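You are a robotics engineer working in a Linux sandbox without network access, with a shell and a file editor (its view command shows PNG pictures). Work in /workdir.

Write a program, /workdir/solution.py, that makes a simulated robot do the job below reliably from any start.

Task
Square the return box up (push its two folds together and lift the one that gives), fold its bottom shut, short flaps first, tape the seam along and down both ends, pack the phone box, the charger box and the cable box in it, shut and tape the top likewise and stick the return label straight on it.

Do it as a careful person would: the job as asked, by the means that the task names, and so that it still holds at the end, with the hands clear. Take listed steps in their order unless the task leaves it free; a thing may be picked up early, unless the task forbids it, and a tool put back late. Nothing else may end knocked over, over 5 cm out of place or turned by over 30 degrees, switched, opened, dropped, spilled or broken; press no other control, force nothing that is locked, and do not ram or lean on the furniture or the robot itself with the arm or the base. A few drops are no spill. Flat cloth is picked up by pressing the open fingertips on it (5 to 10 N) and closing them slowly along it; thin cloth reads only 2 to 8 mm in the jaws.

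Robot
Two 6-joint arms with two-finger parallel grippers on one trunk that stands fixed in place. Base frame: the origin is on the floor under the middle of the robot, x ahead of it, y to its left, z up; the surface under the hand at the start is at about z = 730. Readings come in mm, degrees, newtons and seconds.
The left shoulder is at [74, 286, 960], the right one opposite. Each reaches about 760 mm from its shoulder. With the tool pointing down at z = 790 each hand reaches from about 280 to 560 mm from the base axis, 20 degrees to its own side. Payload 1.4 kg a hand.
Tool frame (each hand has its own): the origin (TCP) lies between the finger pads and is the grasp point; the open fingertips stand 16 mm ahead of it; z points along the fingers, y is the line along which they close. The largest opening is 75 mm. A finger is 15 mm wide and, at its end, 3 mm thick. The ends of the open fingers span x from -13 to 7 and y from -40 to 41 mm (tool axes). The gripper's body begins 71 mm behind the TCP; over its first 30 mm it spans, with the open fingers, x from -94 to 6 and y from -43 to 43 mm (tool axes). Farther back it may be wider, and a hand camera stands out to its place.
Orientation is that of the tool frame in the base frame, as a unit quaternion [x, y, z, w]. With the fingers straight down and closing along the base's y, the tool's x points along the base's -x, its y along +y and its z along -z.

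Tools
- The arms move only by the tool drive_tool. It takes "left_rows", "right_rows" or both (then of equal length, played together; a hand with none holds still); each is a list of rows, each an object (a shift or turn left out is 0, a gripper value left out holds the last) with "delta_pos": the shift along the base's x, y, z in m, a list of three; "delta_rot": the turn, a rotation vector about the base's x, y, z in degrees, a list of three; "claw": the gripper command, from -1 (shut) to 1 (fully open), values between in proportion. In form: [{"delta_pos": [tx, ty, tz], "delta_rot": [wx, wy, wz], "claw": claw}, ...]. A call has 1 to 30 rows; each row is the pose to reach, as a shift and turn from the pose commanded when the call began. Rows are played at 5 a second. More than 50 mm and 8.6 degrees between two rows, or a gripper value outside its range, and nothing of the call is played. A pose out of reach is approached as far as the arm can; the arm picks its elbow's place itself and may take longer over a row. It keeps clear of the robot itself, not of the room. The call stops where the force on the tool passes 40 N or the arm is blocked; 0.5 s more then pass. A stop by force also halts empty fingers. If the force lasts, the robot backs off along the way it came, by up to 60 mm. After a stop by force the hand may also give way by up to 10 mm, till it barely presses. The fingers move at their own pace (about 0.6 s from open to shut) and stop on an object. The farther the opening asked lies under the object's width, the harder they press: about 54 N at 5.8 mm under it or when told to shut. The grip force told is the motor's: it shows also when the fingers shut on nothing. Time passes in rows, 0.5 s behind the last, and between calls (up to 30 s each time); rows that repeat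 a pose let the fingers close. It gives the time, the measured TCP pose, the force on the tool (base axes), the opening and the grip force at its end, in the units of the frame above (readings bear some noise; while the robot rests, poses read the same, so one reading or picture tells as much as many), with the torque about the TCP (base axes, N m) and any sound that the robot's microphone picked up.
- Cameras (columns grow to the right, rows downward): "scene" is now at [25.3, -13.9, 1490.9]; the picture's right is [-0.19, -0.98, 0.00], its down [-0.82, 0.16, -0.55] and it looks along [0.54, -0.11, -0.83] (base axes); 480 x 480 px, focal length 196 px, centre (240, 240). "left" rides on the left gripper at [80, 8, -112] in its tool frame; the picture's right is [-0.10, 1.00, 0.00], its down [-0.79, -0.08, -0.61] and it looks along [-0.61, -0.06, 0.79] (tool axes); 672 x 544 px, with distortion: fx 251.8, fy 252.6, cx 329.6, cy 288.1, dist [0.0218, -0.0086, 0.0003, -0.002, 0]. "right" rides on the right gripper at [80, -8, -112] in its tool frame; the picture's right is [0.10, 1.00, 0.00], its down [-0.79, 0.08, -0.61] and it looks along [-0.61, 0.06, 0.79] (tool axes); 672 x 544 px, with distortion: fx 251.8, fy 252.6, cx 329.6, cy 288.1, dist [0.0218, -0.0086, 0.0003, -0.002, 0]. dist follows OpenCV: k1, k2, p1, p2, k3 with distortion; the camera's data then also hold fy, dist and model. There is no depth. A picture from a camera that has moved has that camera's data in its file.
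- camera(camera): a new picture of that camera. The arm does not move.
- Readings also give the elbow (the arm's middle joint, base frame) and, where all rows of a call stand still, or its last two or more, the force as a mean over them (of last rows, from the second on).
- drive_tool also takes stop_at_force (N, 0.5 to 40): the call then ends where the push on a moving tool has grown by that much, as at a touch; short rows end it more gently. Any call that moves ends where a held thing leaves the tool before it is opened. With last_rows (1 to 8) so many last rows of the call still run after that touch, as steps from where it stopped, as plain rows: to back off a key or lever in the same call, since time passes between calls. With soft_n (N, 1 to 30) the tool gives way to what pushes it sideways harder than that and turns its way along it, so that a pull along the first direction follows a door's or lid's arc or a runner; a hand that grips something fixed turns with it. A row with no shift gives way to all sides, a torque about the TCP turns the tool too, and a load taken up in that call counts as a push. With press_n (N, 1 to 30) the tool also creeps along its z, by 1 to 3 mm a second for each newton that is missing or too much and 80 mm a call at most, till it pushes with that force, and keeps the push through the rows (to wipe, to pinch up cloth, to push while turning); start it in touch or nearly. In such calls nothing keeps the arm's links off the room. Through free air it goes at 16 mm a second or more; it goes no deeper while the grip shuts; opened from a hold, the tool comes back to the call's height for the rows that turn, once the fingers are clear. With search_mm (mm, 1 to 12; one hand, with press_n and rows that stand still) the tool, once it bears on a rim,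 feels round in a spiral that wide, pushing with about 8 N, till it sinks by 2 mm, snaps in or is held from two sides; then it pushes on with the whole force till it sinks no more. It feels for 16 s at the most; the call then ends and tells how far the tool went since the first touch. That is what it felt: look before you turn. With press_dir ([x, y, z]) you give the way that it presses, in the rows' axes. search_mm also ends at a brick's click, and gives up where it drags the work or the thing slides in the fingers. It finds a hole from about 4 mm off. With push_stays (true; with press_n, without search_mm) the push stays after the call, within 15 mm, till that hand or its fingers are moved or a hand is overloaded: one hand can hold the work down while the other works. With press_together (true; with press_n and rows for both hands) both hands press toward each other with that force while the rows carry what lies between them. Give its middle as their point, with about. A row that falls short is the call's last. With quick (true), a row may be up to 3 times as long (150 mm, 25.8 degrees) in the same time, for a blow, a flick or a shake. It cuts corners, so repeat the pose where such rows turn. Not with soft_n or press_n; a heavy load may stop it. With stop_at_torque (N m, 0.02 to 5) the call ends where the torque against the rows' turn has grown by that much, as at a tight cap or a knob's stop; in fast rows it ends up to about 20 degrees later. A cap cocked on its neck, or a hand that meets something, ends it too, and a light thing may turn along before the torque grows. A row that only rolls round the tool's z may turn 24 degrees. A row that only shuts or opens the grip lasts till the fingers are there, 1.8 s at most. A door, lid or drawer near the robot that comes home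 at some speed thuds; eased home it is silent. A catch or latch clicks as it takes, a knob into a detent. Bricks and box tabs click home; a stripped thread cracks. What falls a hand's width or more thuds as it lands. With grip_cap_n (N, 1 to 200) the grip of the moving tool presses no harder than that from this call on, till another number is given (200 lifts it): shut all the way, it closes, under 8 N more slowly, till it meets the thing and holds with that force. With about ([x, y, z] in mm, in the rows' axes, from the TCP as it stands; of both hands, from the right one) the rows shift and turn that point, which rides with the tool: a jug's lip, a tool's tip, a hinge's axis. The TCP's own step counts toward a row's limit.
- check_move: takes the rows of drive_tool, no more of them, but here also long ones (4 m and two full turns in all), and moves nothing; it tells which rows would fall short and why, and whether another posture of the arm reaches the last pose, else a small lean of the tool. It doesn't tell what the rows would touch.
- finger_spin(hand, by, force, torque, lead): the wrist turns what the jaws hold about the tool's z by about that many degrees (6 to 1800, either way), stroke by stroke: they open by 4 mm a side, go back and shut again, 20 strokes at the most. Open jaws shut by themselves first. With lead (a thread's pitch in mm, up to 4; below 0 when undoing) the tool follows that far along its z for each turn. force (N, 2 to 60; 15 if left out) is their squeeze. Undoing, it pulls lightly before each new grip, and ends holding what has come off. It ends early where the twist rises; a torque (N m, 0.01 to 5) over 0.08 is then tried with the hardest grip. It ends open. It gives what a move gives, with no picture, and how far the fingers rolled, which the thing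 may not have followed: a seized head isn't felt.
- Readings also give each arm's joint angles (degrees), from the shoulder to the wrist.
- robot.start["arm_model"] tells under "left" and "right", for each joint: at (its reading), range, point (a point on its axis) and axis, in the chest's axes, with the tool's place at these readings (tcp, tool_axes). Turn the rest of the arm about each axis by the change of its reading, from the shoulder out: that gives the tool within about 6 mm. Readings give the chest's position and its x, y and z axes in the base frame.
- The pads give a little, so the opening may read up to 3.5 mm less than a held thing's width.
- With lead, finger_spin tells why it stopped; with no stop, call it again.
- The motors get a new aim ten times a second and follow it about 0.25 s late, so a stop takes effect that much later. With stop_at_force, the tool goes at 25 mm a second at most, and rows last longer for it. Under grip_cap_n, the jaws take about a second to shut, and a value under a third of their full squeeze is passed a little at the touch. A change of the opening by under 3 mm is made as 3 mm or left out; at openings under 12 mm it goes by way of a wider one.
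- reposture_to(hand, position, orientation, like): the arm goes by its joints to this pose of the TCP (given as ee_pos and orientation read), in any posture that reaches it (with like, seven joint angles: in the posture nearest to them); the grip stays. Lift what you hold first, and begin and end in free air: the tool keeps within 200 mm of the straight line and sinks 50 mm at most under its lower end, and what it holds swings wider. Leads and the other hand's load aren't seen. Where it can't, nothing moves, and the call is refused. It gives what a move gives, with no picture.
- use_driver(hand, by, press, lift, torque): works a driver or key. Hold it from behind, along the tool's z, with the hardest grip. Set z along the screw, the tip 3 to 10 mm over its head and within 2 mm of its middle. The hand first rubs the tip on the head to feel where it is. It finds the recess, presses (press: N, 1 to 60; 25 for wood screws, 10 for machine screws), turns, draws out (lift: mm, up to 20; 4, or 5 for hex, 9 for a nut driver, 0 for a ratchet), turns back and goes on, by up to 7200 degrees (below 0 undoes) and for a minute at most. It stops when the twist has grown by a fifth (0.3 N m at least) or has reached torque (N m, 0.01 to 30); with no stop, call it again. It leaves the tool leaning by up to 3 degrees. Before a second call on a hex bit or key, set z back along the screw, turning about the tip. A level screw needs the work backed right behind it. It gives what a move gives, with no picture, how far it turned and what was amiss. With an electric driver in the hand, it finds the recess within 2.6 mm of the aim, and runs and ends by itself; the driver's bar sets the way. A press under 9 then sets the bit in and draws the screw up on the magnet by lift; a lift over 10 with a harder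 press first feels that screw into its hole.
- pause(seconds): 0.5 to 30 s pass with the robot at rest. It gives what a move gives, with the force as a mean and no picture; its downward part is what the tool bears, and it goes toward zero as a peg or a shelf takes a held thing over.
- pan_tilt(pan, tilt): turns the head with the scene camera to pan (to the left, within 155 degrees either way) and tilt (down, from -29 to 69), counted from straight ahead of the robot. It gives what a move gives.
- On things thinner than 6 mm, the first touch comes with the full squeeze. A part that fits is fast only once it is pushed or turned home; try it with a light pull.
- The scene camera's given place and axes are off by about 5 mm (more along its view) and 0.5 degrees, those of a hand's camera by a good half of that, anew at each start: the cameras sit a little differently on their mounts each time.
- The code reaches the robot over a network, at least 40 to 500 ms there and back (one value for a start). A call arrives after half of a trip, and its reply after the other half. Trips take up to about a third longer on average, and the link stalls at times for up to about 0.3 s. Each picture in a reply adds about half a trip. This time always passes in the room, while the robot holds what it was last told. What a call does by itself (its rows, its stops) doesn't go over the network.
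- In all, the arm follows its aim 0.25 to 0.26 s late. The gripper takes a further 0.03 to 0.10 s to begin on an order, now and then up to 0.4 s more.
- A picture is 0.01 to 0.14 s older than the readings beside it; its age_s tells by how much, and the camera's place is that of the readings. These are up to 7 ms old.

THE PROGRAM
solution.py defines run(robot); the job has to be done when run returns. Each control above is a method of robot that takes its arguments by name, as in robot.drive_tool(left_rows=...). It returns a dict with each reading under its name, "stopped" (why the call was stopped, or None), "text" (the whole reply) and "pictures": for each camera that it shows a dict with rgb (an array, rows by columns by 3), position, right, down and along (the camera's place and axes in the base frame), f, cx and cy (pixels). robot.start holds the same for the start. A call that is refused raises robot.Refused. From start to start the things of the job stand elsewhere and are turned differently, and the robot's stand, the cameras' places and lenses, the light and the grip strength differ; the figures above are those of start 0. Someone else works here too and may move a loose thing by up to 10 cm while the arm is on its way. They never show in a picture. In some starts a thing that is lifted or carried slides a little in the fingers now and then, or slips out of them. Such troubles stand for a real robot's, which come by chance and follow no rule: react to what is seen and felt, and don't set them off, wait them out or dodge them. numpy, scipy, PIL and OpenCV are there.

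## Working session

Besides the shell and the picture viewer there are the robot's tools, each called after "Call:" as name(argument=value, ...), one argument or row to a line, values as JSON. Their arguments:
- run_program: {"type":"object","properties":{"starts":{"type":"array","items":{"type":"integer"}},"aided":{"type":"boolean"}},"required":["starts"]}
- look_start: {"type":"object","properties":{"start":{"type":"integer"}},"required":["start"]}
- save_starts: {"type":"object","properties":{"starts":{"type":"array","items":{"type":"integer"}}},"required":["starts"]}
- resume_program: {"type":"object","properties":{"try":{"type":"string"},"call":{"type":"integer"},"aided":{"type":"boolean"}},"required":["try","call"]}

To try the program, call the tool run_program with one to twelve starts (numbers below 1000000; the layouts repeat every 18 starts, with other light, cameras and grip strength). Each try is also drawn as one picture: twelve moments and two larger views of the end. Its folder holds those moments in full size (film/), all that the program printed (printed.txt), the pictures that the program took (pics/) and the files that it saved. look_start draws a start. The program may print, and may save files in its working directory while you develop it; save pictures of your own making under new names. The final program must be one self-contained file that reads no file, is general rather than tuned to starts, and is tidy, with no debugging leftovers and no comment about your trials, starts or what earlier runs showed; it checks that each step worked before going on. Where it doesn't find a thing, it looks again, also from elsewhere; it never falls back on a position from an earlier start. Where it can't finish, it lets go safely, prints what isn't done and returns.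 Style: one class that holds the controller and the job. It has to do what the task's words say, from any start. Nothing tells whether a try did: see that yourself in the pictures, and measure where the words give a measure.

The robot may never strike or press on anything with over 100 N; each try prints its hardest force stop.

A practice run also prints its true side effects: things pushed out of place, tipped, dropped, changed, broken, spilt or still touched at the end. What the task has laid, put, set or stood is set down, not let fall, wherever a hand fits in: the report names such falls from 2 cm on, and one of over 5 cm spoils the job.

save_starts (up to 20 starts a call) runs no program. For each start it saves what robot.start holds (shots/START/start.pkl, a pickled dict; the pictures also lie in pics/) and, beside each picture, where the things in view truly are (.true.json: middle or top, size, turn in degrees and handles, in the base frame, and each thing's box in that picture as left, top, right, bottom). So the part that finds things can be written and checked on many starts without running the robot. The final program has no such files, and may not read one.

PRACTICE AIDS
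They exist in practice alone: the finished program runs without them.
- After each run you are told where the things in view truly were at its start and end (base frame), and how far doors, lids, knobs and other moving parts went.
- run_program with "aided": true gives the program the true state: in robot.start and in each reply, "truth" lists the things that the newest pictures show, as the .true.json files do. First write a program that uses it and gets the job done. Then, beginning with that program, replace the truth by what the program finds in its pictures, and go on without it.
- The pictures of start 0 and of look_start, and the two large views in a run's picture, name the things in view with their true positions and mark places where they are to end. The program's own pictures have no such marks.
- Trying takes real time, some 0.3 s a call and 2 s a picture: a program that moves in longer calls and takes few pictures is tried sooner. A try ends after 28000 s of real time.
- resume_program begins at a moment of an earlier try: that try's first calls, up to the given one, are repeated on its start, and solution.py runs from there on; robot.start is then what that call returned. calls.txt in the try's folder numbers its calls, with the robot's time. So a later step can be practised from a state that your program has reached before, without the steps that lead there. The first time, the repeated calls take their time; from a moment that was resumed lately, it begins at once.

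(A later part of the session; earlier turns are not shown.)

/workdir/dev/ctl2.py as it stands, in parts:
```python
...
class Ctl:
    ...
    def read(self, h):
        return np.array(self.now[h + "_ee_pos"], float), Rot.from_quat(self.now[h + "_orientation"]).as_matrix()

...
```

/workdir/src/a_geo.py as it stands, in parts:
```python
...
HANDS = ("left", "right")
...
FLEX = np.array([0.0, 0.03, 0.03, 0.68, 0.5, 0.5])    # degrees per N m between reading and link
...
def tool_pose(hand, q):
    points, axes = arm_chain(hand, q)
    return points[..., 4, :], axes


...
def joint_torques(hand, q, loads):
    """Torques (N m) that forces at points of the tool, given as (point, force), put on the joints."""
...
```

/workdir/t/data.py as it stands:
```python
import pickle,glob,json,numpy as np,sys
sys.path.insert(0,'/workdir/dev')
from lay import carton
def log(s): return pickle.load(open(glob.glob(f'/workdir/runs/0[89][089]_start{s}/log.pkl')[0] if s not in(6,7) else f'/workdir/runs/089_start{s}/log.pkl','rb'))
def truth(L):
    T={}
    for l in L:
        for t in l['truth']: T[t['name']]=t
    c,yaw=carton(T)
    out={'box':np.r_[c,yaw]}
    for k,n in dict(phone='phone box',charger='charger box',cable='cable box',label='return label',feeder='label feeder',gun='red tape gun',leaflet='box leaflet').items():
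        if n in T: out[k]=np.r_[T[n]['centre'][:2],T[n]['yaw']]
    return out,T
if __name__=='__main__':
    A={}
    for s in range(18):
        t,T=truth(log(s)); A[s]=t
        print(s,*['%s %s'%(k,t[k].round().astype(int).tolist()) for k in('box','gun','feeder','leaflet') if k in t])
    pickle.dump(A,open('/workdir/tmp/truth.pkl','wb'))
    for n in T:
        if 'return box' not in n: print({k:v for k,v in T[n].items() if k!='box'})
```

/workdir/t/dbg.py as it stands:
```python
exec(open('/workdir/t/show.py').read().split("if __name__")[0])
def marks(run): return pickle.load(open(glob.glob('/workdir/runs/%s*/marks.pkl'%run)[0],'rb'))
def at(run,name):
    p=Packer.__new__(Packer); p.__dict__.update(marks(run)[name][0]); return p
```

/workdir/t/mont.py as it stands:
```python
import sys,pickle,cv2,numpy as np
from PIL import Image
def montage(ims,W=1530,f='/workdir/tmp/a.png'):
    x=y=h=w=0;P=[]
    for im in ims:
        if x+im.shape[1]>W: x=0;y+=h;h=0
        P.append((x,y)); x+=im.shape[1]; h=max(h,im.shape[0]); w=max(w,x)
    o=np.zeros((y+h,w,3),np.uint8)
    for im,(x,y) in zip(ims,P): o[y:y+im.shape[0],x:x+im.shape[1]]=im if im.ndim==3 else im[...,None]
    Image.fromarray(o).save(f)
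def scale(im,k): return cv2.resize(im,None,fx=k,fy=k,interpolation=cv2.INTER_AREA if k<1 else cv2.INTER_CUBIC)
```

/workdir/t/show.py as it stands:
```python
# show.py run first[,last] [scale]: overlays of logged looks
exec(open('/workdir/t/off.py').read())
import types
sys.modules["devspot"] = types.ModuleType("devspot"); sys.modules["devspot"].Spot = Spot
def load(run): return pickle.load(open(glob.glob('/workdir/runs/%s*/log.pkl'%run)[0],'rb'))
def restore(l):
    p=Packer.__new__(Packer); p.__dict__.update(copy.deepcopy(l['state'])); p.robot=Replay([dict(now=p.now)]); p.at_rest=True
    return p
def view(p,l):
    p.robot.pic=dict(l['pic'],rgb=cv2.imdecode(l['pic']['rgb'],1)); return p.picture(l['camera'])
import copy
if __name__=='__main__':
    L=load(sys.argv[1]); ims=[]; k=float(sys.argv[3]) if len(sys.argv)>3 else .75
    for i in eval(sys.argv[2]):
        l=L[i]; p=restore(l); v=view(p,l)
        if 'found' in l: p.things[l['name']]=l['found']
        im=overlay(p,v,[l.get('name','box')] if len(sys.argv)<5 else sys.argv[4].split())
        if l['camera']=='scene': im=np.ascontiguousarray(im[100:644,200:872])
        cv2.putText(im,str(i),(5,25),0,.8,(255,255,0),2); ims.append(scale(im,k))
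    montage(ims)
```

```bash
cd /workdir; sed -n 260,470p src/f_box.py
```

```text
        self.take("gun", lambda: ("right", gun_grasp(-48, 0, 12, 0)))
        self.shift("right", 200 * Z, step=20)
        self.trim[:] = 0
        self.travel("right", self.roller(-160, 44, -20))
        self.go(right=self.roller(-160, -26, -20))
        self.hold_longs()
        self.note("ready")
        self.look("gun", ["right"])
        self.confirm_box()
        self.roll(-135, 2 - tail, -20, step=25)
        self.roll(-120, -tail, -20, rows=3)
        self.roll(-107, -tail, -20, 4.5, rows=8)
        for pose in ((-107, -30, -20, 4.5, -1), (-107, -14, -20, 4, -1), (-108, 0, -20, 2.5, -1), (-100, 15, -20, 1.2), (-86, 16, -18, 0.8), (-82, 13, -16, 0.8, 3.5)):
            self.roll(*pose, rows=4)
        self.roll(-72, 13, -15, 1, 5.5, rows=4, feel=Z)
        for pose in ((-40, 13, -10, 1, 6), (0, 13, -5, 1, 7)):
            self.roll(*pose, rows=3)
        aside = Spot(np.array([-40, 52, 6.0]), frame(sin(65) * heading(-40) - cos(65) * Z, -heading(-40)) @ turned(-45 * Z), opening=0)
        self.go(rows=6, left=self.aim["left"]._replace(push=TCP))
        self.shift("left", 30 * Z - 30 * heading(self.things["box"][2]))
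        self.go(left=self.rim(moved(aside, 35 * Z - 20 * X)))
        self.go(step=10, left=self.rim(above(aside, 4)))
        self.go(rows=2, left=[self.rim(aside._replace(push=-force * Z)) for force in (5, 9)])
        self.roll(45, 13, 15, 0, 6)
        self.roll(82, 13, 35, 0, 5, feel=Z)
        self.go(left=self.rim(aside._replace(push=-11 * Z - 2 * X)))
        for pose in ((100, 13, 37, 0, 3), (112, 4, 38, 0, 1.5), (113, -12, 42, -1, 1.5), (111, -20, 46, -4, 1.5)):
            self.roll(*pose, rows=3)
        self.roll(111, -30, 50, -6, 1.5, step=6)
        self.roll(111, -tail, 50, -6.5, 1.5, step=6)
        self.heard.clear()
        for tilt in (44, 38, 32):
            self.roll(110, -tail, tilt, -6.5, 1.2, turn=3)
            if "snap" in self.heard:
                break
        self.roll(130, 2 - tail, 32, rows=4)
        self.roll(122, 50, 15)
        self.go(rows=4, left=self.rim(aside))
        self.shift("left", 50 * Z - 20 * heading(self.things["box"][2]))
        self.go(right=self.roller(-100, 84, 0))
        self.travel("right", above(self.holding("right", GUN_STAND), 200))
        self.lower("right", GUN_STAND)
        self.shift("right", 110 * Z)

    def taped(self):
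        """Whether the cameras show tape all along the seam and well down both ends."""
        self.watch("left")
        self.assume("right", END_VIEW)
        self.look("box")
        views = [self.picture(camera) for camera in CAMERAS]
        faces = [(Z, [(along, 0, 6) for along in range(-90, 91, 15)])] + [(side * X, [(99 * side, 0, 6 - down) for down in (10, 18, 26, 34)]) for side in (-1, 1)]
        for normal, points in faces:
            middle, turn = pose_of(self.rim(Spot(TCP, np.eye(3), TCP)))
            points = middle + (np.array(points)[:, None] + np.outer((-52, 52, -9, 9), Y)) @ turn.T
            facing = [view for view in views if unit(self.eye(view)[0] - points.mean((0, 1))) @ turn @ normal > 0.35]
            orange = np.ma.masked_invalid([sample(view.tones, project(view, self.eye(view), points)) @ [1, -1, 0] for view in facing]).reshape(-1, len(points), 4)
            more = (orange[..., 2:] - orange[..., :2].mean(-1, keepdims=True)).mean(0).filled(0)
            self.note("tape", len(facing), more.min(1).round(2))
            if more.min() < 0.13:
                return False
        return True

    def seal(self):
        """Shut the creased flaps and tape them."""
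        if min(self.things["box"][6:]) < 80 or not self.taped():
            self.bring_box(TAPING, (30, 7))
            self.tape()
        if not self.taped():
            raise RuntimeError("the tape does not cover the seam and both ends")
        self.sealed, self.things["box"][3:] = True, 90

    # ------------------------------------------------------------ turning and packing
    def lay_down(self):
        """Hang the box between two fingertips near its open end, so that it swings over, and set it on its far wall."""
        def tips(share, height, away=0, squeeze=0):
            ahead, bear = cos(38) * Y - sin(38) * Z, 0.13 * squeeze * Z * (height > 102)
            aslant = frame(cos(24) * ahead - sin(24) * X, np.cross(ahead, X)) @ turned(12 * Z)
            left = Spot(-(99 + away) * X + height * Z, frame(sin(74) * X - cos(74) * Z, -X), np.array([-11, 0, 16.0]), 0, bear + squeeze * X)
            right = Spot((99 + away) * X + height * Z, aslant, np.array([6, 3, 16.0]), 0, bear - squeeze * X)
            return [on(start + share * (LYING - start), spot) for spot in (left, right)]

        def play(pairs, **options):
            self.go(left=[pair[0] for pair in pairs], right=[pair[1] for pair in pairs], **options)

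        self.bring_box(TAPING, (35, 180))
        start = self.things["box"][:3] - 55 * heading(self.things["box"][2] + 90)
        self.approach(**dict(zip(HANDS, tips(0, 125, 42))))
        play([tips(0, 102 + rise, away) for rise, away in ((5, 28), (0, 15), (0, 8), (0, 2))], rows=2)
        play([tips(0, 102, 0, 5)] * 2, rows=5)
        self.note("hung")
        play([tips(share, np.interp(share, np.linspace(0, 1, 5), (102, 142, 169, 182, 179)), 0, 5) for share in np.linspace(0, 1, 17)[1:]], rows=2)
        play([tips(1, 128, 0, 5)], step=4)
        self.note("down")
        play([tips(1, 128)], rows=4)
        self.stance, self.bottom_shut, self.sealed = "lying", True, False
        self.things["box"] = np.r_[LYING + 14 * heading(LYING[2] + 90), 90, 0, 0, 0, 0]
        play([tips(1, 128 + rise, away) for rise, away in ((0, 15), (30, 30), (70, 45))])
        self.see_box()

    def pack(self, name):
        """Put an item into the open box."""
        def choose():
            grasp = self.packing_grasp(name)
            if not grasp:
                raise RuntimeError(f"the {name} cannot be taken where it lies")
            return "left", grasp

        def place(turn):
            origin, axes = self.in_hand("left")
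            return np.array([*self.rim(Spot(u * X + w * Y, axes)).point[:2], self.things["box"][2] + turn - bearing(axes[0])])

        def over(turn):
            return self.holding("left", place(turn), TABLE + 184)

        u, w, turns, floor = PACKING[name][2:]
        self.bring_box(FILLING, (20, 8))
        if not self.packing_grasp(name):
            self.clear_table()
        self.take(name, choose)
        self.shift("left", HOVER * Z, step=20)
        turn = max(turns, key=lambda turn: joint_room(joints_for("left", *pose_of(over(turn)))))
        self.travel("left", over(turn))
        self.note("over")
        self.look("box")
        self.go(left=over(turn))
        self.lower("left", place(turn), TABLE + floor, ITEMS[name][1] + 8)
        self.note("packed")
        self.shift("left", (175 - floor) * Z, step=25)
        del self.things[name]

    # ------------------------------------------------------------ the label
    def label_fits(self, place, swivel):
        """Whether, with the box at this place and the fingers turned so far on the label, it can be peeled and stuck."""
        others = self.obstacles(but=["box", "label"])
        return (self.can_reach("left", [self.rim(spot, place) for spot in laying(swivel)[::2]], self.obstacles(but=["box"]))
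                and self.can_reach("right", [self.rim(dab(*pose), place) for pose in ((45, 24, 14), (39, 0, 60), (-45, 24, 14))], others)
                and self.can_reach("left", peeling(self.things["label"], swivel), others + self.parts("box", True, np.r_[place, self.things["box"][3:]])))

    def plan_label(self):
        """A place for the box and a turn of the fingers on the label that leave room for the errors of sliding."""
        state = self.things["box"]
        places = map(np.array, itertools.product(range(390, 500, 15), range(-330, -140, 20), state[2:3]))
        plans = sorted(itertools.product(places, range(-30, 31, 5)), key=lambda plan: np.linalg.norm(plan[0] - state[:3]) + 4 * abs(plan[1]))
        for place, swivel in plans:
            if all(self.label_fits(place + off, swivel) for off in (TCP, 12 * Y + 6 * Z, 12 * X, -12 * X - 6 * Z)) and self.room_round("box", [np.r_[place, state[3:]]]) > 25:
                return place
        raise RuntimeError("no hand can bring the label to the box")

    def peel_label(self):
        """Slide the box out of the way, pinch the end of the label that stands out from its feeder, and draw it off."""
        self.see_box()
        self.look("label")
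        for _ in range(5):
            swivels = [swivel for swivel in range(-30, 31, 5) if self.label_fits(self.things["box"][:3], swivel)]
            if not swivels:
                self.bring_box(self.plan_label(), (14, 180))
                self.watch()
                continue
            swivel = min(swivels[1:-1] or swivels, key=abs)
            self.travel("left", peeling(self.things["label"], swivel)[0])
            if self.look("label") < 15:
                break
        else:
            raise RuntimeError("the label is out of reach")
        path = peeling(self.things["label"], swivel)
        self.go(step=20, left=path[1])
        drift = -0.7 * self.miss("left")
        self.note("before")
        self.go(step=8, left=[moved(spot, drift) for spot in path[2:4]])
        self.note("in")
        if not 0.1 < self.grip("left", 0) < 3:
            raise RuntimeError("the fingers missed the label")
        self.swivel, self.things["feeder"] = swivel, self.things.pop("label")
        self.go(step=8, left=path[4:])

    def lay_label(self):
        """Let the label's hanging end down on the box, pin it there and draw the fingers out from under it."""
        self.travel("left", self.rim(laying(self.swivel)[0]))
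        self.look("box", ["scene", "right"])
        path = [self.rim(spot) for spot in laying(self.swivel)]
        self.go(left=path[1])
        drift = -0.7 * self.miss("left")
        self.note("over")
        self.go(step=5, turn=3, left=[moved(spot, drift) for spot in path[2:6]])
        self.note("laid")
        self.things["sticker"] = np.array([*self.rim(dab(0, 0)).point[:2], self.things["box"][2]])
        self.travel("right", self.rim(dab(39, 0, 60)))
        self.go(step=15, right=self.rim(dab(39, 0, 4)))
        self.go(rows=4, right=self.rim(dab(39, 0, 0, 5)))
        self.swivel = None
        self.go(rows=4, left=path[6])
        self.go(step=5, left=path[7:11])
        self.go(left=path[11])
        self.shift("right", 60 * Z)

    def press_label(self):
        """Press the label down all over, and see that it lies straight on the top."""
        self.watch("left")
        self.travel("right", self.rim(dab(39, 0, 60)))
        places = ((39, 0), (0, 0), (-39, 0), (-45, -24), (-45, 24), (0, 24), (0, -24), (45, -24), (45, 24))
        self.go(rows=2, right=[self.rim(dab(*place, *touch)) for place in places for touch in ((14,), (2,), (0, 7), (0, 7), (2,), (14,))])
        self.shift("right", 60 * Z)
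        self.see_box()
        self.look("sticker")
        self.labelled = near(self.things["sticker"], np.array([*self.rim(dab(0, 0)).point[:2], self.things["box"][2]]), (30, 8))
```

```bash
cd /workdir; cat t/devtail.py t/s1.py; cat t/cal.py
```

```text
import pickle, copy, time, traceback, glob
import sys, types, os
T0 = os.popen('date +%T').read().strip()
sys.modules["devspot"] = types.ModuleType("devspot"); sys.modules["devspot"].Spot = Spot; Spot.__module__ = "devspot"
np.set_printoptions(suppress=True, linewidth=220, precision=1)
PEEK, STOP = (), None
NAMES = dict(phone='phone box', charger='charger box', cable='cable box', label='return label', gun='red tape gun', sticker='return label', leaflet='box leaflet')


class Counting:
    def __init__(s, robot):
        s.r, s.n, s.T, s.start, s.Refused = robot, 0, {}, robot.start, robot.Refused
    def __getattr__(s, name):
        def call(**k):
            r = getattr(s.r, name)(**k)
            s.n += 1
            s.last = r
            odd = [(k, v) for k, v in r.items() if "out of reach" in k or k == "stopped" and v]
            if odd: say("  ! %d %s %s" % (s.n, name, str(odd)[:200]), True, s.n)
            for t in r.get("truth") or []:
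                s.T[t["name"].replace("return box ", "")] = dict(t, n=s.n)
            return r
        return call


FULL = []


def say(line, always=False, n=0):
    FULL.append("%d %s" % (n, line))
    if LOUD or always: print(line)


def ints(v):
    return " ".join("%d" % round(x) if np.isfinite(x) else "?" for x in np.ravel(v))


class Dev(Packer):
    gauge, troubles_ = None, 0
    def __init__(self, robot):
        super().__init__(Counting(robot))
        self.marks_, self.log_ = {}, []
    def state_(self):
        return {k: v for k, v in self.__dict__.items() if k not in ("robot", "marks_", "log_", "troubles_")}
    def mark(self, name):
        self.now = {k: v for k, v in self.now.items() if k not in ("pictures", "truth")}
        FULL.append("%d @ %s t%.0f %s" % (self.robot.n, name, self.now["time"], os.popen("date +%T").read().strip()))
        self.marks_[name] = copy.deepcopy((self.state_(), self.robot.n, self.robot.T))
        print("@", name, self.robot.n, end="\n" if LOUD else " ")
    def resume(self, run, name):
        state, self.robot.n, self.robot.T = pickle.load(open(glob.glob("/workdir/runs/%s/marks.pkl" % run)[0], "rb"))[name]
        self.__dict__.update(state); self.at_rest = False
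    def note(self, *what):
        line = " ".join(map(str, ["  ", *what, *["%s[%s] w%.1f" % (h[0], ints(self.miss(h) @ turned(self.things["box"][2] * Z)), self.width(h)) for h in HANDS]]))
        say(line, what[0] == "review", self.robot.n)
        if what[0] in PEEK:
            for c in CAMERAS: self.picture(c)
            print("peek#%d" % (len(self.log_) - 3), "truth", ints(self.truth("box", self.robot.n - 4)), "mine", ints(self.things["box"]))
    def picture(self, camera):
        view = super().picture(camera)
        self.now = {k: v for k, v in self.now.items() if k not in ("pictures", "truth")}
        self.log_.append(dict(camera=camera, pic=self.robot.last["pictures"][camera], n=self.robot.n, state=copy.deepcopy(self.state_())))
        return view
    def to_mine(self, p):
        p = np.array(p, float)
        return p if self.gauge is None else turned(self.gauge[2] * Z) @ p + [*self.gauge[:2], 0]
    def truth(self, name, since=0):
        T = {k: t for k, t in self.robot.T.items() if t["n"] > since}
        g = 0 if self.gauge is None else self.gauge[2]
        if name != "box":
            t = T.get(NAMES[name])
            return np.r_[self.to_mine(t["centre"])[:2], t["yaw"] + g] if t else np.full(3, np.nan)
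        H = {k: (self.to_mine(t["pivot"]), t["now"]) for k, t in T.items() if "flap" in k and "pivot" in t}
        end = "top" if self.bottom_shut else "bottom"
        P = lambda s: np.mean([H[k][0] for k in ("%s top flap" % s, "%s bottom flap" % s) if k in H] or [np.full(3, np.nan)], 0)
        F = lambda s: H.get("%s %s flap" % (s, end), (0, np.nan))[1]
        if self.stance == "standing":
            E = lambda s: H.get("%s %s flap" % (s, end), (P(s),))[0]
            sides = sorted(("left", "right"), key=lambda s: -E(s)[1]) + sorted(("front", "back"), key=lambda s: E(s) @ heading(self.things["box"][2] + 90))
            u, w = E(sides[1]) - E(sides[0]), E(sides[3]) - E(sides[2])
            return np.r_[np.nanmean([E(sides[0]) + u / 2, E(sides[2]) + w / 2], 0)[:2], bearing(u), wrap(bearing(w) - bearing(u)), [F(s) for s in sides]]
        if self.things["box"][3] < 10 and "return box" in T:
            t = T["return box"]
            return np.r_[self.to_mine(t["centre"] + 70 * heading(t["yaw"]))[:2], t["yaw"] + g]
        u, w = P("right") - P("left"), P("back") - P("front")
        return np.r_[(P("left") + u / 2)[:2], bearing(u), np.degrees(np.arctan2(w[2], w @ unit(u))), [F(s) for s in ("left", "right", "front", "back")]]
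    def calibrate(self, views):
        tally = super().calibrate(views)
        names = [n for n in ("phone", "charger", "cable", "label", "gun") if n in self.things and np.isfinite(self.truth(n)[0])]
        if names:
            A, B = np.array([self.truth(n)[:2] for n in names]), np.array([self.things[n][:2] for n in names])
            ok = np.linalg.norm(A - B, axis=1) < 30
            a, b = (A[ok] - A[ok].mean(0)) @ [1, 1j], (B[ok] - B[ok].mean(0)) @ [1, 1j]
            turn = np.degrees(np.angle((b * a.conj()).sum()))
            self.gauge = np.r_[B[ok].mean(0) - turned(turn * Z)[:2, :2] @ A[ok].mean(0), turn]
            print("gauge", self.gauge, "share %.2f" % np.divide(*sum(tally.values()).sum(0)))
        return tally
    def look(self, name, *a, **k):
        n, first, err, before = self.robot.n, len(self.log_), None, self.things[name].copy()
        try:
            return super().look(name, *a, **k)
        except RuntimeError as e:
            err = e
            raise
        finally:
            t, s = self.truth(name, n), self.things[name]
            for l in self.log_[first:]:
                l.update(name=name, truth=t, found=s.copy(), first=first, T=copy.deepcopy({k: v for k, v in self.robot.T.items() if v["n"] > n}))
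            if name in self.carried():
                t = self.robot.T.get(NAMES[name]); c = self.parts(name, True)
                h = next(h for h in HANDS if self.held[h] and self.held[h].name == name)
                o, a = self.in_hand(h); pos, ax = tool_pose(h, self.joints(h))
                mid = pos + ax @ (o + a @ (Z * (29 if name == "gun" else ITEMS[name][2] / 2)))
                say(" ".join(map(str, ["inhand#%d" % first, name, "FAIL" if err else "", s, "true-mine uwz", ints((self.to_mine(t["centre"]) - mid) @ turned(self.things["box"][2] * Z)) if t else "?", "| %.2f %d" % self.share])), err, n)
                t = s = before = np.zeros(3)
            d = s[:len(t)] - t
            d[2] = wrap(d[2], 360 if name == "gun" else 90 if name == "sticker" else 180)
            if name in self.carried(): pass
            else:
                say(" ".join(["look#%d" % first, name, "FAIL" if err else "", ints(s), "| err", ints(d), "| exp", ints((before - s)[:3]), "| %.2f %d" % self.share]), err or np.nanmax(np.r_[0, np.abs(d[:3])]) > 7 or np.abs(before - s)[:2].max() > 25, n)
    def attempt(self, *steps):
        name = getattr(steps[0], "__name__", None) or steps[0].args[0]
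        if name not in ("recover", "left", "right"):
            key = name + str(sum(k.rstrip("0123456789") == name for k in self.marks_))
            self.mark(key)
            if key == STOP: raise KeyboardInterrupt
        trouble = super().attempt(*steps)
        if trouble:
            print("TROUBLE", self.robot.n, repr(trouble), [f.name + ":%d" % f.lineno for f in traceback.extract_tb(trouble.__traceback__)][1:][-4:])
            self.troubles_ += 1
            if self.troubles_ > RETRY: raise KeyboardInterrupt
        return trouble


def run(robot):
    p = Dev(robot)
    if RESUME: p.resume(*RESUME)
    try:
        script(p)
    except (Exception, KeyboardInterrupt) as e:
        print("ERR", p.robot.n, repr(e), [(f.name, f.lineno) for f in traceback.extract_tb(e.__traceback__)][1:][-5:])
    finally:
        pickle.dump(p.marks_, open("marks.pkl", "wb"))
        open("full.txt", "w").write("\n".join(FULL))
        for l in p.log_: l["pic"] = dict(l["pic"], rgb=cv2.imencode(".png", np.asarray(l["pic"]["rgb"], np.uint8))[1])
        pickle.dump(p.log_, open("log.pkl", "wb"))
        print("end", p.robot.n, "t%.0f" % p.now["time"], "cpu %.0f" % time.process_time(), "pics", len(p.log_), T0, os.popen("date +%T").read().strip())


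RESUME, LOUD, RETRY, PEEK, STOP = None, False, 4, (), None
def script(p):
    p.work()
exec(open('/workdir/t/dbg.py').read())
import re
NAMES = dict(phone='phone box', charger='charger box', cable='cable box', label='return label', gun='red tape gun', leaflet='box leaflet')
def survey_views(L):
    p=restore(L[14]); vs=[]
    for l in L[:15]:
        p.__dict__.update({k:copy.deepcopy(l['state'][k]) for k in ('now','aim','opening')}); vs.append(view(p,l))
    return p,vs
def spots(p):
    p.stance='standing'; out={}
    p.things['box']=np.r_[FOLDING,90,0,0,0,0]
    out['R short']=('right',p.rim(short_spot(1,30))); out['L short']=('left',p.rim(short_spot(-1,30)))
    out['R hold']=('right',p.rim(Spot(30*Y,short_spot(1,50,lean=.45).axes)))
    out['L long']=('left',p.rim(long_spot(-1,0))); out['L long76']=('left',p.rim(long_spot(-1,76)))
    return out
for r in sys.argv[1:]:
    L=load(r); mine=at(r,'square_up0'); s=int(r.split('start')[1])%18
    p,vs=survey_views(L); put(p,TRUE[s]); p.offsets=copy.deepcopy(mine.offsets); p.mounts=copy.deepcopy(mine.mounts)
    mounts = {hand: p.mount_from_fingers([v for v in vs if v.camera == hand]) for hand in HANDS}; mounts["scene"] = np.zeros(6), np.array([2, 2, 4, 0.2, 0.2, 0.2])
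    p.offsets={h:np.zeros(6) for h in HANDS}; p.mounts={c:np.zeros(6) for c in CAMERAS}
    p.things['leaflet']=mine.things['leaflet'].copy()
    spreads={n:np.pad([.3,.3,.3] if n in TRUE[s] and n!='leaflet' else [15,15,6],(0,len(st)-3)) for n,st in p.things.items()}
    keep={n:st.copy() for n,st in p.things.items()}
    for reaches in ((12, 8, 5, 3), (5, 3, 2, 2)):
        for v in vs[1:]:
            v.nudge[:] = 0; p.align(v, [n for n in p.things if n not in ("gun", "leaflet")])
        t=p.fit(vs,spreads,reaches,mounts)
    print(r,'share %.2f'%np.divide(*sum(t.values()).sum(0)),'nudge rms',np.array([v.nudge for v in vs[1:]]).std(0).round(2))
    for h in HANDS: print('  ',h,'true',p.offsets[h].round(1),p.mounts[h].round(1),'mine',mine.offsets[h].round(1),mine.mounts[h].round(1))
    names=['phone','charger','cable','label','gun','box']
    print('   things mine-true',*[(mine.things[n][:2]-p.things[n][:2]).round() for n in names], p.mounts['scene'].round(1))
    A,B=(np.array([x.things[n][:2] for n in names]) for x in (p,mine))
    a,b=(A-A.mean(0))@[1,1j],(B-B.mean(0))@[1,1j]; turn=np.degrees(np.angle((b*a.conj()).sum())); R=turned(turn*Z); sh=np.r_[B.mean(0)-R[:2,:2]@A.mean(0),0]
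    line='   tip error uwz:'
    for k,(h,sp) in spots(p).items():
        q=joints_for(h,*pose_of(sp))-mine.offsets[h]+p.offsets[h]; pos,ax=tool_pose(h,q)
        line+=' %s %s'%(k,((R@(pos+ax@sp.at)+sh-sp.point)@turned(FOLDING[2]*Z)).round().astype(int))
    print(line)
```

```bash
cd /workdir; cat t/dbg.py t/cal7.py t/cal5.py; nproc
```

```text
exec(open('/workdir/t/show.py').read().split("if __name__")[0])
def marks(run): return pickle.load(open(glob.glob('/workdir/runs/%s*/marks.pkl'%run)[0],'rb'))
def at(run,name):
    p=Packer.__new__(Packer); p.__dict__.update(marks(run)[name][0]); return p
exec(open('cal5.py').read().split("if __name__")[0])
R=pickle.load(open('/workdir/tmp/R.pkl','rb')); keys=list(R)
def q0(k):
    s=int(k[0].split('start')[-1])%18; st=pickle.load(open('/workdir/shots/%d/start.pkl'%s,'rb')); return np.delete(np.array(st[k[1]+'_joint angles'],float),2)
Q={k:q0(k) for k in keys}
print(np.array([Q[k] for k in keys if k[1]=='left']).std(0),np.array([Q[k] for k in keys if k[1]=='left']).mean(0),np.array([Q[k] for k in keys if k[1]=='right']).mean(0))
def left(k,q):
    h=k[1]; o=R[k][6:12]; f=FLEX*joint_torques(h,q,[(np.array([-44, 0, -96.0]), -9 * Z)])
    return (R[k][12:]+tool_pose(h,q+o+f)[0]-tool_pose(h,q)[0])*[1,SIDE[h],1]
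E=np.array([left(k,Q[k]) for k in keys]); print('start',E.mean(0),E.std(0))
for h in HANDS:
    ks=[k for k in keys if k[1]==h]
    s=least_squares(lambda q:(lambda E:np.r_[(E-E.mean(0)).ravel(),(q-[20,15,95,70,90,20])/100])(np.array([left(k,q) for k in ks])),np.array([20,15,95,70,90,20.]))
    E=np.array([left(k,s.x) for k in ks]); print(h,s.x.round(),tool_pose(h,s.x)[0].round(),E.mean(0),E.std(0))
    E=np.array([left(k,Q[k]) for k in ks]); print('  start',E.mean(0),E.std(0))
# mean residual by view
for h in HANDS:
    G={}
    for k in keys:
        if k[1]==h and 'start' not in k[0]:
            for v,r in zip(D[k],res(R[k],M4,h,D[k],True)):
                p,a=M4(h,v,R[k][6:]); tool=v['ax']@(v['cam'][1]@turned(R[k][3:6])).T
                G.setdefault(tuple((v['q']/6).round()[[0,3]]*6),[]).append(np.r_[v['ax']@r[:3],v['ax']@r[3:],np.linalg.norm(v['W']@r)**2/6])
    for g,r in G.items():
        if len(r)>3: print(h[0],g,len(r),'mean',np.median(r,0).round(1),'std',np.std(r,0).round(1))
exec(open('off.py').read())
from scipy.optimize import least_squares
D={**pickle.load(open('/workdir/tmp/cal4_a.pkl','rb')),**pickle.load(open('/workdir/tmp/cal4_b.pkl','rb'))}
for k,vs in D.items():
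    D[k]=vs=[v for v in vs if v['tally'][0]>.75*v['tally'][1] and v['tally'][1]>100]
    for v in vs:
        C=np.linalg.inv(v['info']+np.eye(6)*1e-4)+np.diag([.4]*3+[.06]*3)**2
        v['W']=np.linalg.cholesky(np.linalg.inv(C)).T
        v['tau']=joint_torques(k[1],v['q'],[(np.array([-44, 0, -96.0]), -9 * Z)])
def M1(h,v,x): return tool_pose(h,v['q']+x[:6]+FLEX*v['tau'])
def M4(h,v,x): p,a=M1(h,v,x); return p+x[6:9],a
def M2(h,v,x): p,a=M1(h,v,x); return v['read'][0]+(p-v['read'][0])*(1+x[6]/10),a
def M2b(h,v,x): p,a=M2(h,v,x); return p+x[7:10],a
def M3(h,v,x): p,a=tool_pose(h,v['q']+FLEX*v['tau']); return p+x[6:9],turned(x[:3])@a@turned(x[3:6])
def M6(h,v,x): p,a=M1(h,v,x); c=np.array([60,300*SIDE[h],960]); R=turned([x[9],x[10],0]); return c+R@(p-c)+x[6:9],R@a
def M7(h,v,x): p,a=M1(h,v,x); return p+x[6:9],turned(x[9:12])@a
def M8(h,v,x): return tool_pose(h,v['q']+x[:6]+(FLEX+x[6:12]*[0,.03,.03,.3,.3,.3])*v['tau'])
def M9(h,v,x): return tool_pose(h,v['q']+x[:6]+FLEX*v['tau']+x[6:12]/100*(v['q']-[20,20,90,50,90,0]))
def res(x,M,h,vs,raw=False):
    m=x[:6]; out=[]
    for v in vs:
        p,a=M(h,v,x[6:]); cp,ca=v['cam']; pos,ax=p+a@(cp+ca@m[:3]),a@ca@turned(m[3:])
        r=np.r_[(pos-v['pos'])@v['ax'],turn_of(v['ax'].T@ax)]
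        out.append(r if raw else v['W']@r)
    if raw: return np.array(out)
    return np.r_[np.ravel(out),(m-vs[0]['mount'][0])/vs[0]['mount'][1],x[6:]/30]
def run(M,n,keys=None):
    R={}
    for k in keys or D:
        vs=D[k]; s=least_squares(res,np.zeros(6+n),args=(M,k[1],vs),loss='soft_l1',f_scale=2,max_nfev=15); R[k]=(2*s.cost/(6*len(vs)-n),s.x)
    return R
if __name__=='__main__':
    keys=[k for k in D if len(D[k])>=9]
    R1=run(M1,6,keys); keys=sorted(keys,key=lambda k:-R1[k][0])[:12]
    print([ '%s%s'%(k[0],k[1][0]) for k in keys])
    for M,n in ((M1,6),(M4,9),(M2,7),(M2b,10),(M3,9),(M6,11),(M7,12),(M8,12),(M9,12)):
        R=run(M,n,keys); print(M.__name__,np.array([R[k][0] for k in keys]).round(1), R[keys[0]][1].round(1),flush=True)
    print('best M1',np.sort([r[0] for r in R1.values()]).round(1))
2
```

```bash
cd /workdir; cat t/show.py | head -60; cat t/off.py | head -40; cat t/ed.py; ls runs | tail -30; cd t; python3 - <<'E'
exec(open('off.py').read())
q=np.array([0,36,89,53,86,2.])
for h in HANDS:
    f=FLEX*joint_torques(h,q,[(np.array([-44, 0, -96.0]), -9 * Z)]); print(f,tool_pose(h,q)[0],tool_pose(h,q+f)[0])
E
```

```text
# show.py run first[,last] [scale]: overlays of logged looks
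exec(open('/workdir/t/off.py').read())
import types
sys.modules["devspot"] = types.ModuleType("devspot"); sys.modules["devspot"].Spot = Spot
def load(run): return pickle.load(open(glob.glob('/workdir/runs/%s*/log.pkl'%run)[0],'rb'))
def restore(l):
    p=Packer.__new__(Packer); p.__dict__.update(copy.deepcopy(l['state'])); p.robot=Replay([dict(now=p.now)]); p.at_rest=True
    return p
def view(p,l):
    p.robot.pic=dict(l['pic'],rgb=cv2.imdecode(l['pic']['rgb'],1)); return p.picture(l['camera'])
import copy
if __name__=='__main__':
    L=load(sys.argv[1]); ims=[]; k=float(sys.argv[3]) if len(sys.argv)>3 else .75
    for i in eval(sys.argv[2]):
        l=L[i]; p=restore(l); v=view(p,l)
        if 'found' in l: p.things[l['name']]=l['found']
        im=overlay(p,v,[l.get('name','box')] if len(sys.argv)<5 else sys.argv[4].split())
        if l['camera']=='scene': im=np.ascontiguousarray(im[100:644,200:872])
        cv2.putText(im,str(i),(5,25),0,.8,(255,255,0),2); ims.append(scale(im,k))
    montage(ims)
import glob,time,pickle,sys
from data import log,truth
from mont import *
exec(''.join(open(f).read() for f in sorted(glob.glob('/workdir/src/[a-z]_*.py')) if 't_kin' not in f))
Packer.note=lambda *a: None
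np.set_printoptions(suppress=True,linewidth=200,precision=2)
TRUE=pickle.load(open('/workdir/tmp/truth.pkl','rb'))
class Replay:
    def __init__(s,L): s.start=L[0]['now']
    def camera(s,camera): return dict(pictures={camera:s.pic})
def views_of(p,L,idx):
    out=[]
    for i in idx:
        p.now=L[i]['now']; p.robot.pic=L[i]['pic']; out.append(p.picture(L[i]['camera']))
    return out
def overlay(p,view,names):
    im=view.rgb.clip(0,255).astype(np.uint8); im[np.isnan(view.tones[...,0])]//=2
    k=3 if view.camera=='scene' else 1
    im=scale(im,k) if k>1 else im
    for n in names:
        m=p.marks(n,view,3 if k>1 else 6)
        for u,o in zip(project(view,p.eye(view),m.points),m.outer): cv2.circle(im,tuple(((u+.5)*k).astype(int).tolist()),1,(0,255,0) if o else (255,255,0),-1)
    return im[300:1050,300:1300] if k>1 else np.ascontiguousarray(im[::-1,::-1])
def put(p,t):
    for n in ('phone','charger','cable','label','gun','leaflet'):
        if n in t: p.things[n]=t[n].astype(float).copy()
    p.things['box']=np.r_[t['box'],2,0,0,0,0.]
def edit(f, *pairs):
    f="/workdir/"+f
    s=open(f).read()
    for a,b in pairs:
        assert s.count(a)==1,(f,a,s.count(a))
        s=s.replace(a,b)
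    open(f,'w').write(s)
090_start17
091_start7
092_start7
093_start7
094_start7
095_start7
096_start7
097_start7
098_start7
099_start7
100_start7
101_start7
102_start7
103_start7
104_start7
105_start7
106_start0
106_start1
106_start2
106_start3
107_start2
107_start4
107_start5
108_start36
108_start37
108_start39
108_start42
108_start44
108_start7
109_start37
[0.   0.11 0.06 0.03 0.02 0.  ] [434.7  286.87 841.03] [433.98 286.93 840.16]
[0.   0.11 0.06 0.03 0.02 0.  ] [ 434.7  -286.87  841.03] [ 433.98 -286.93  840.16]
```

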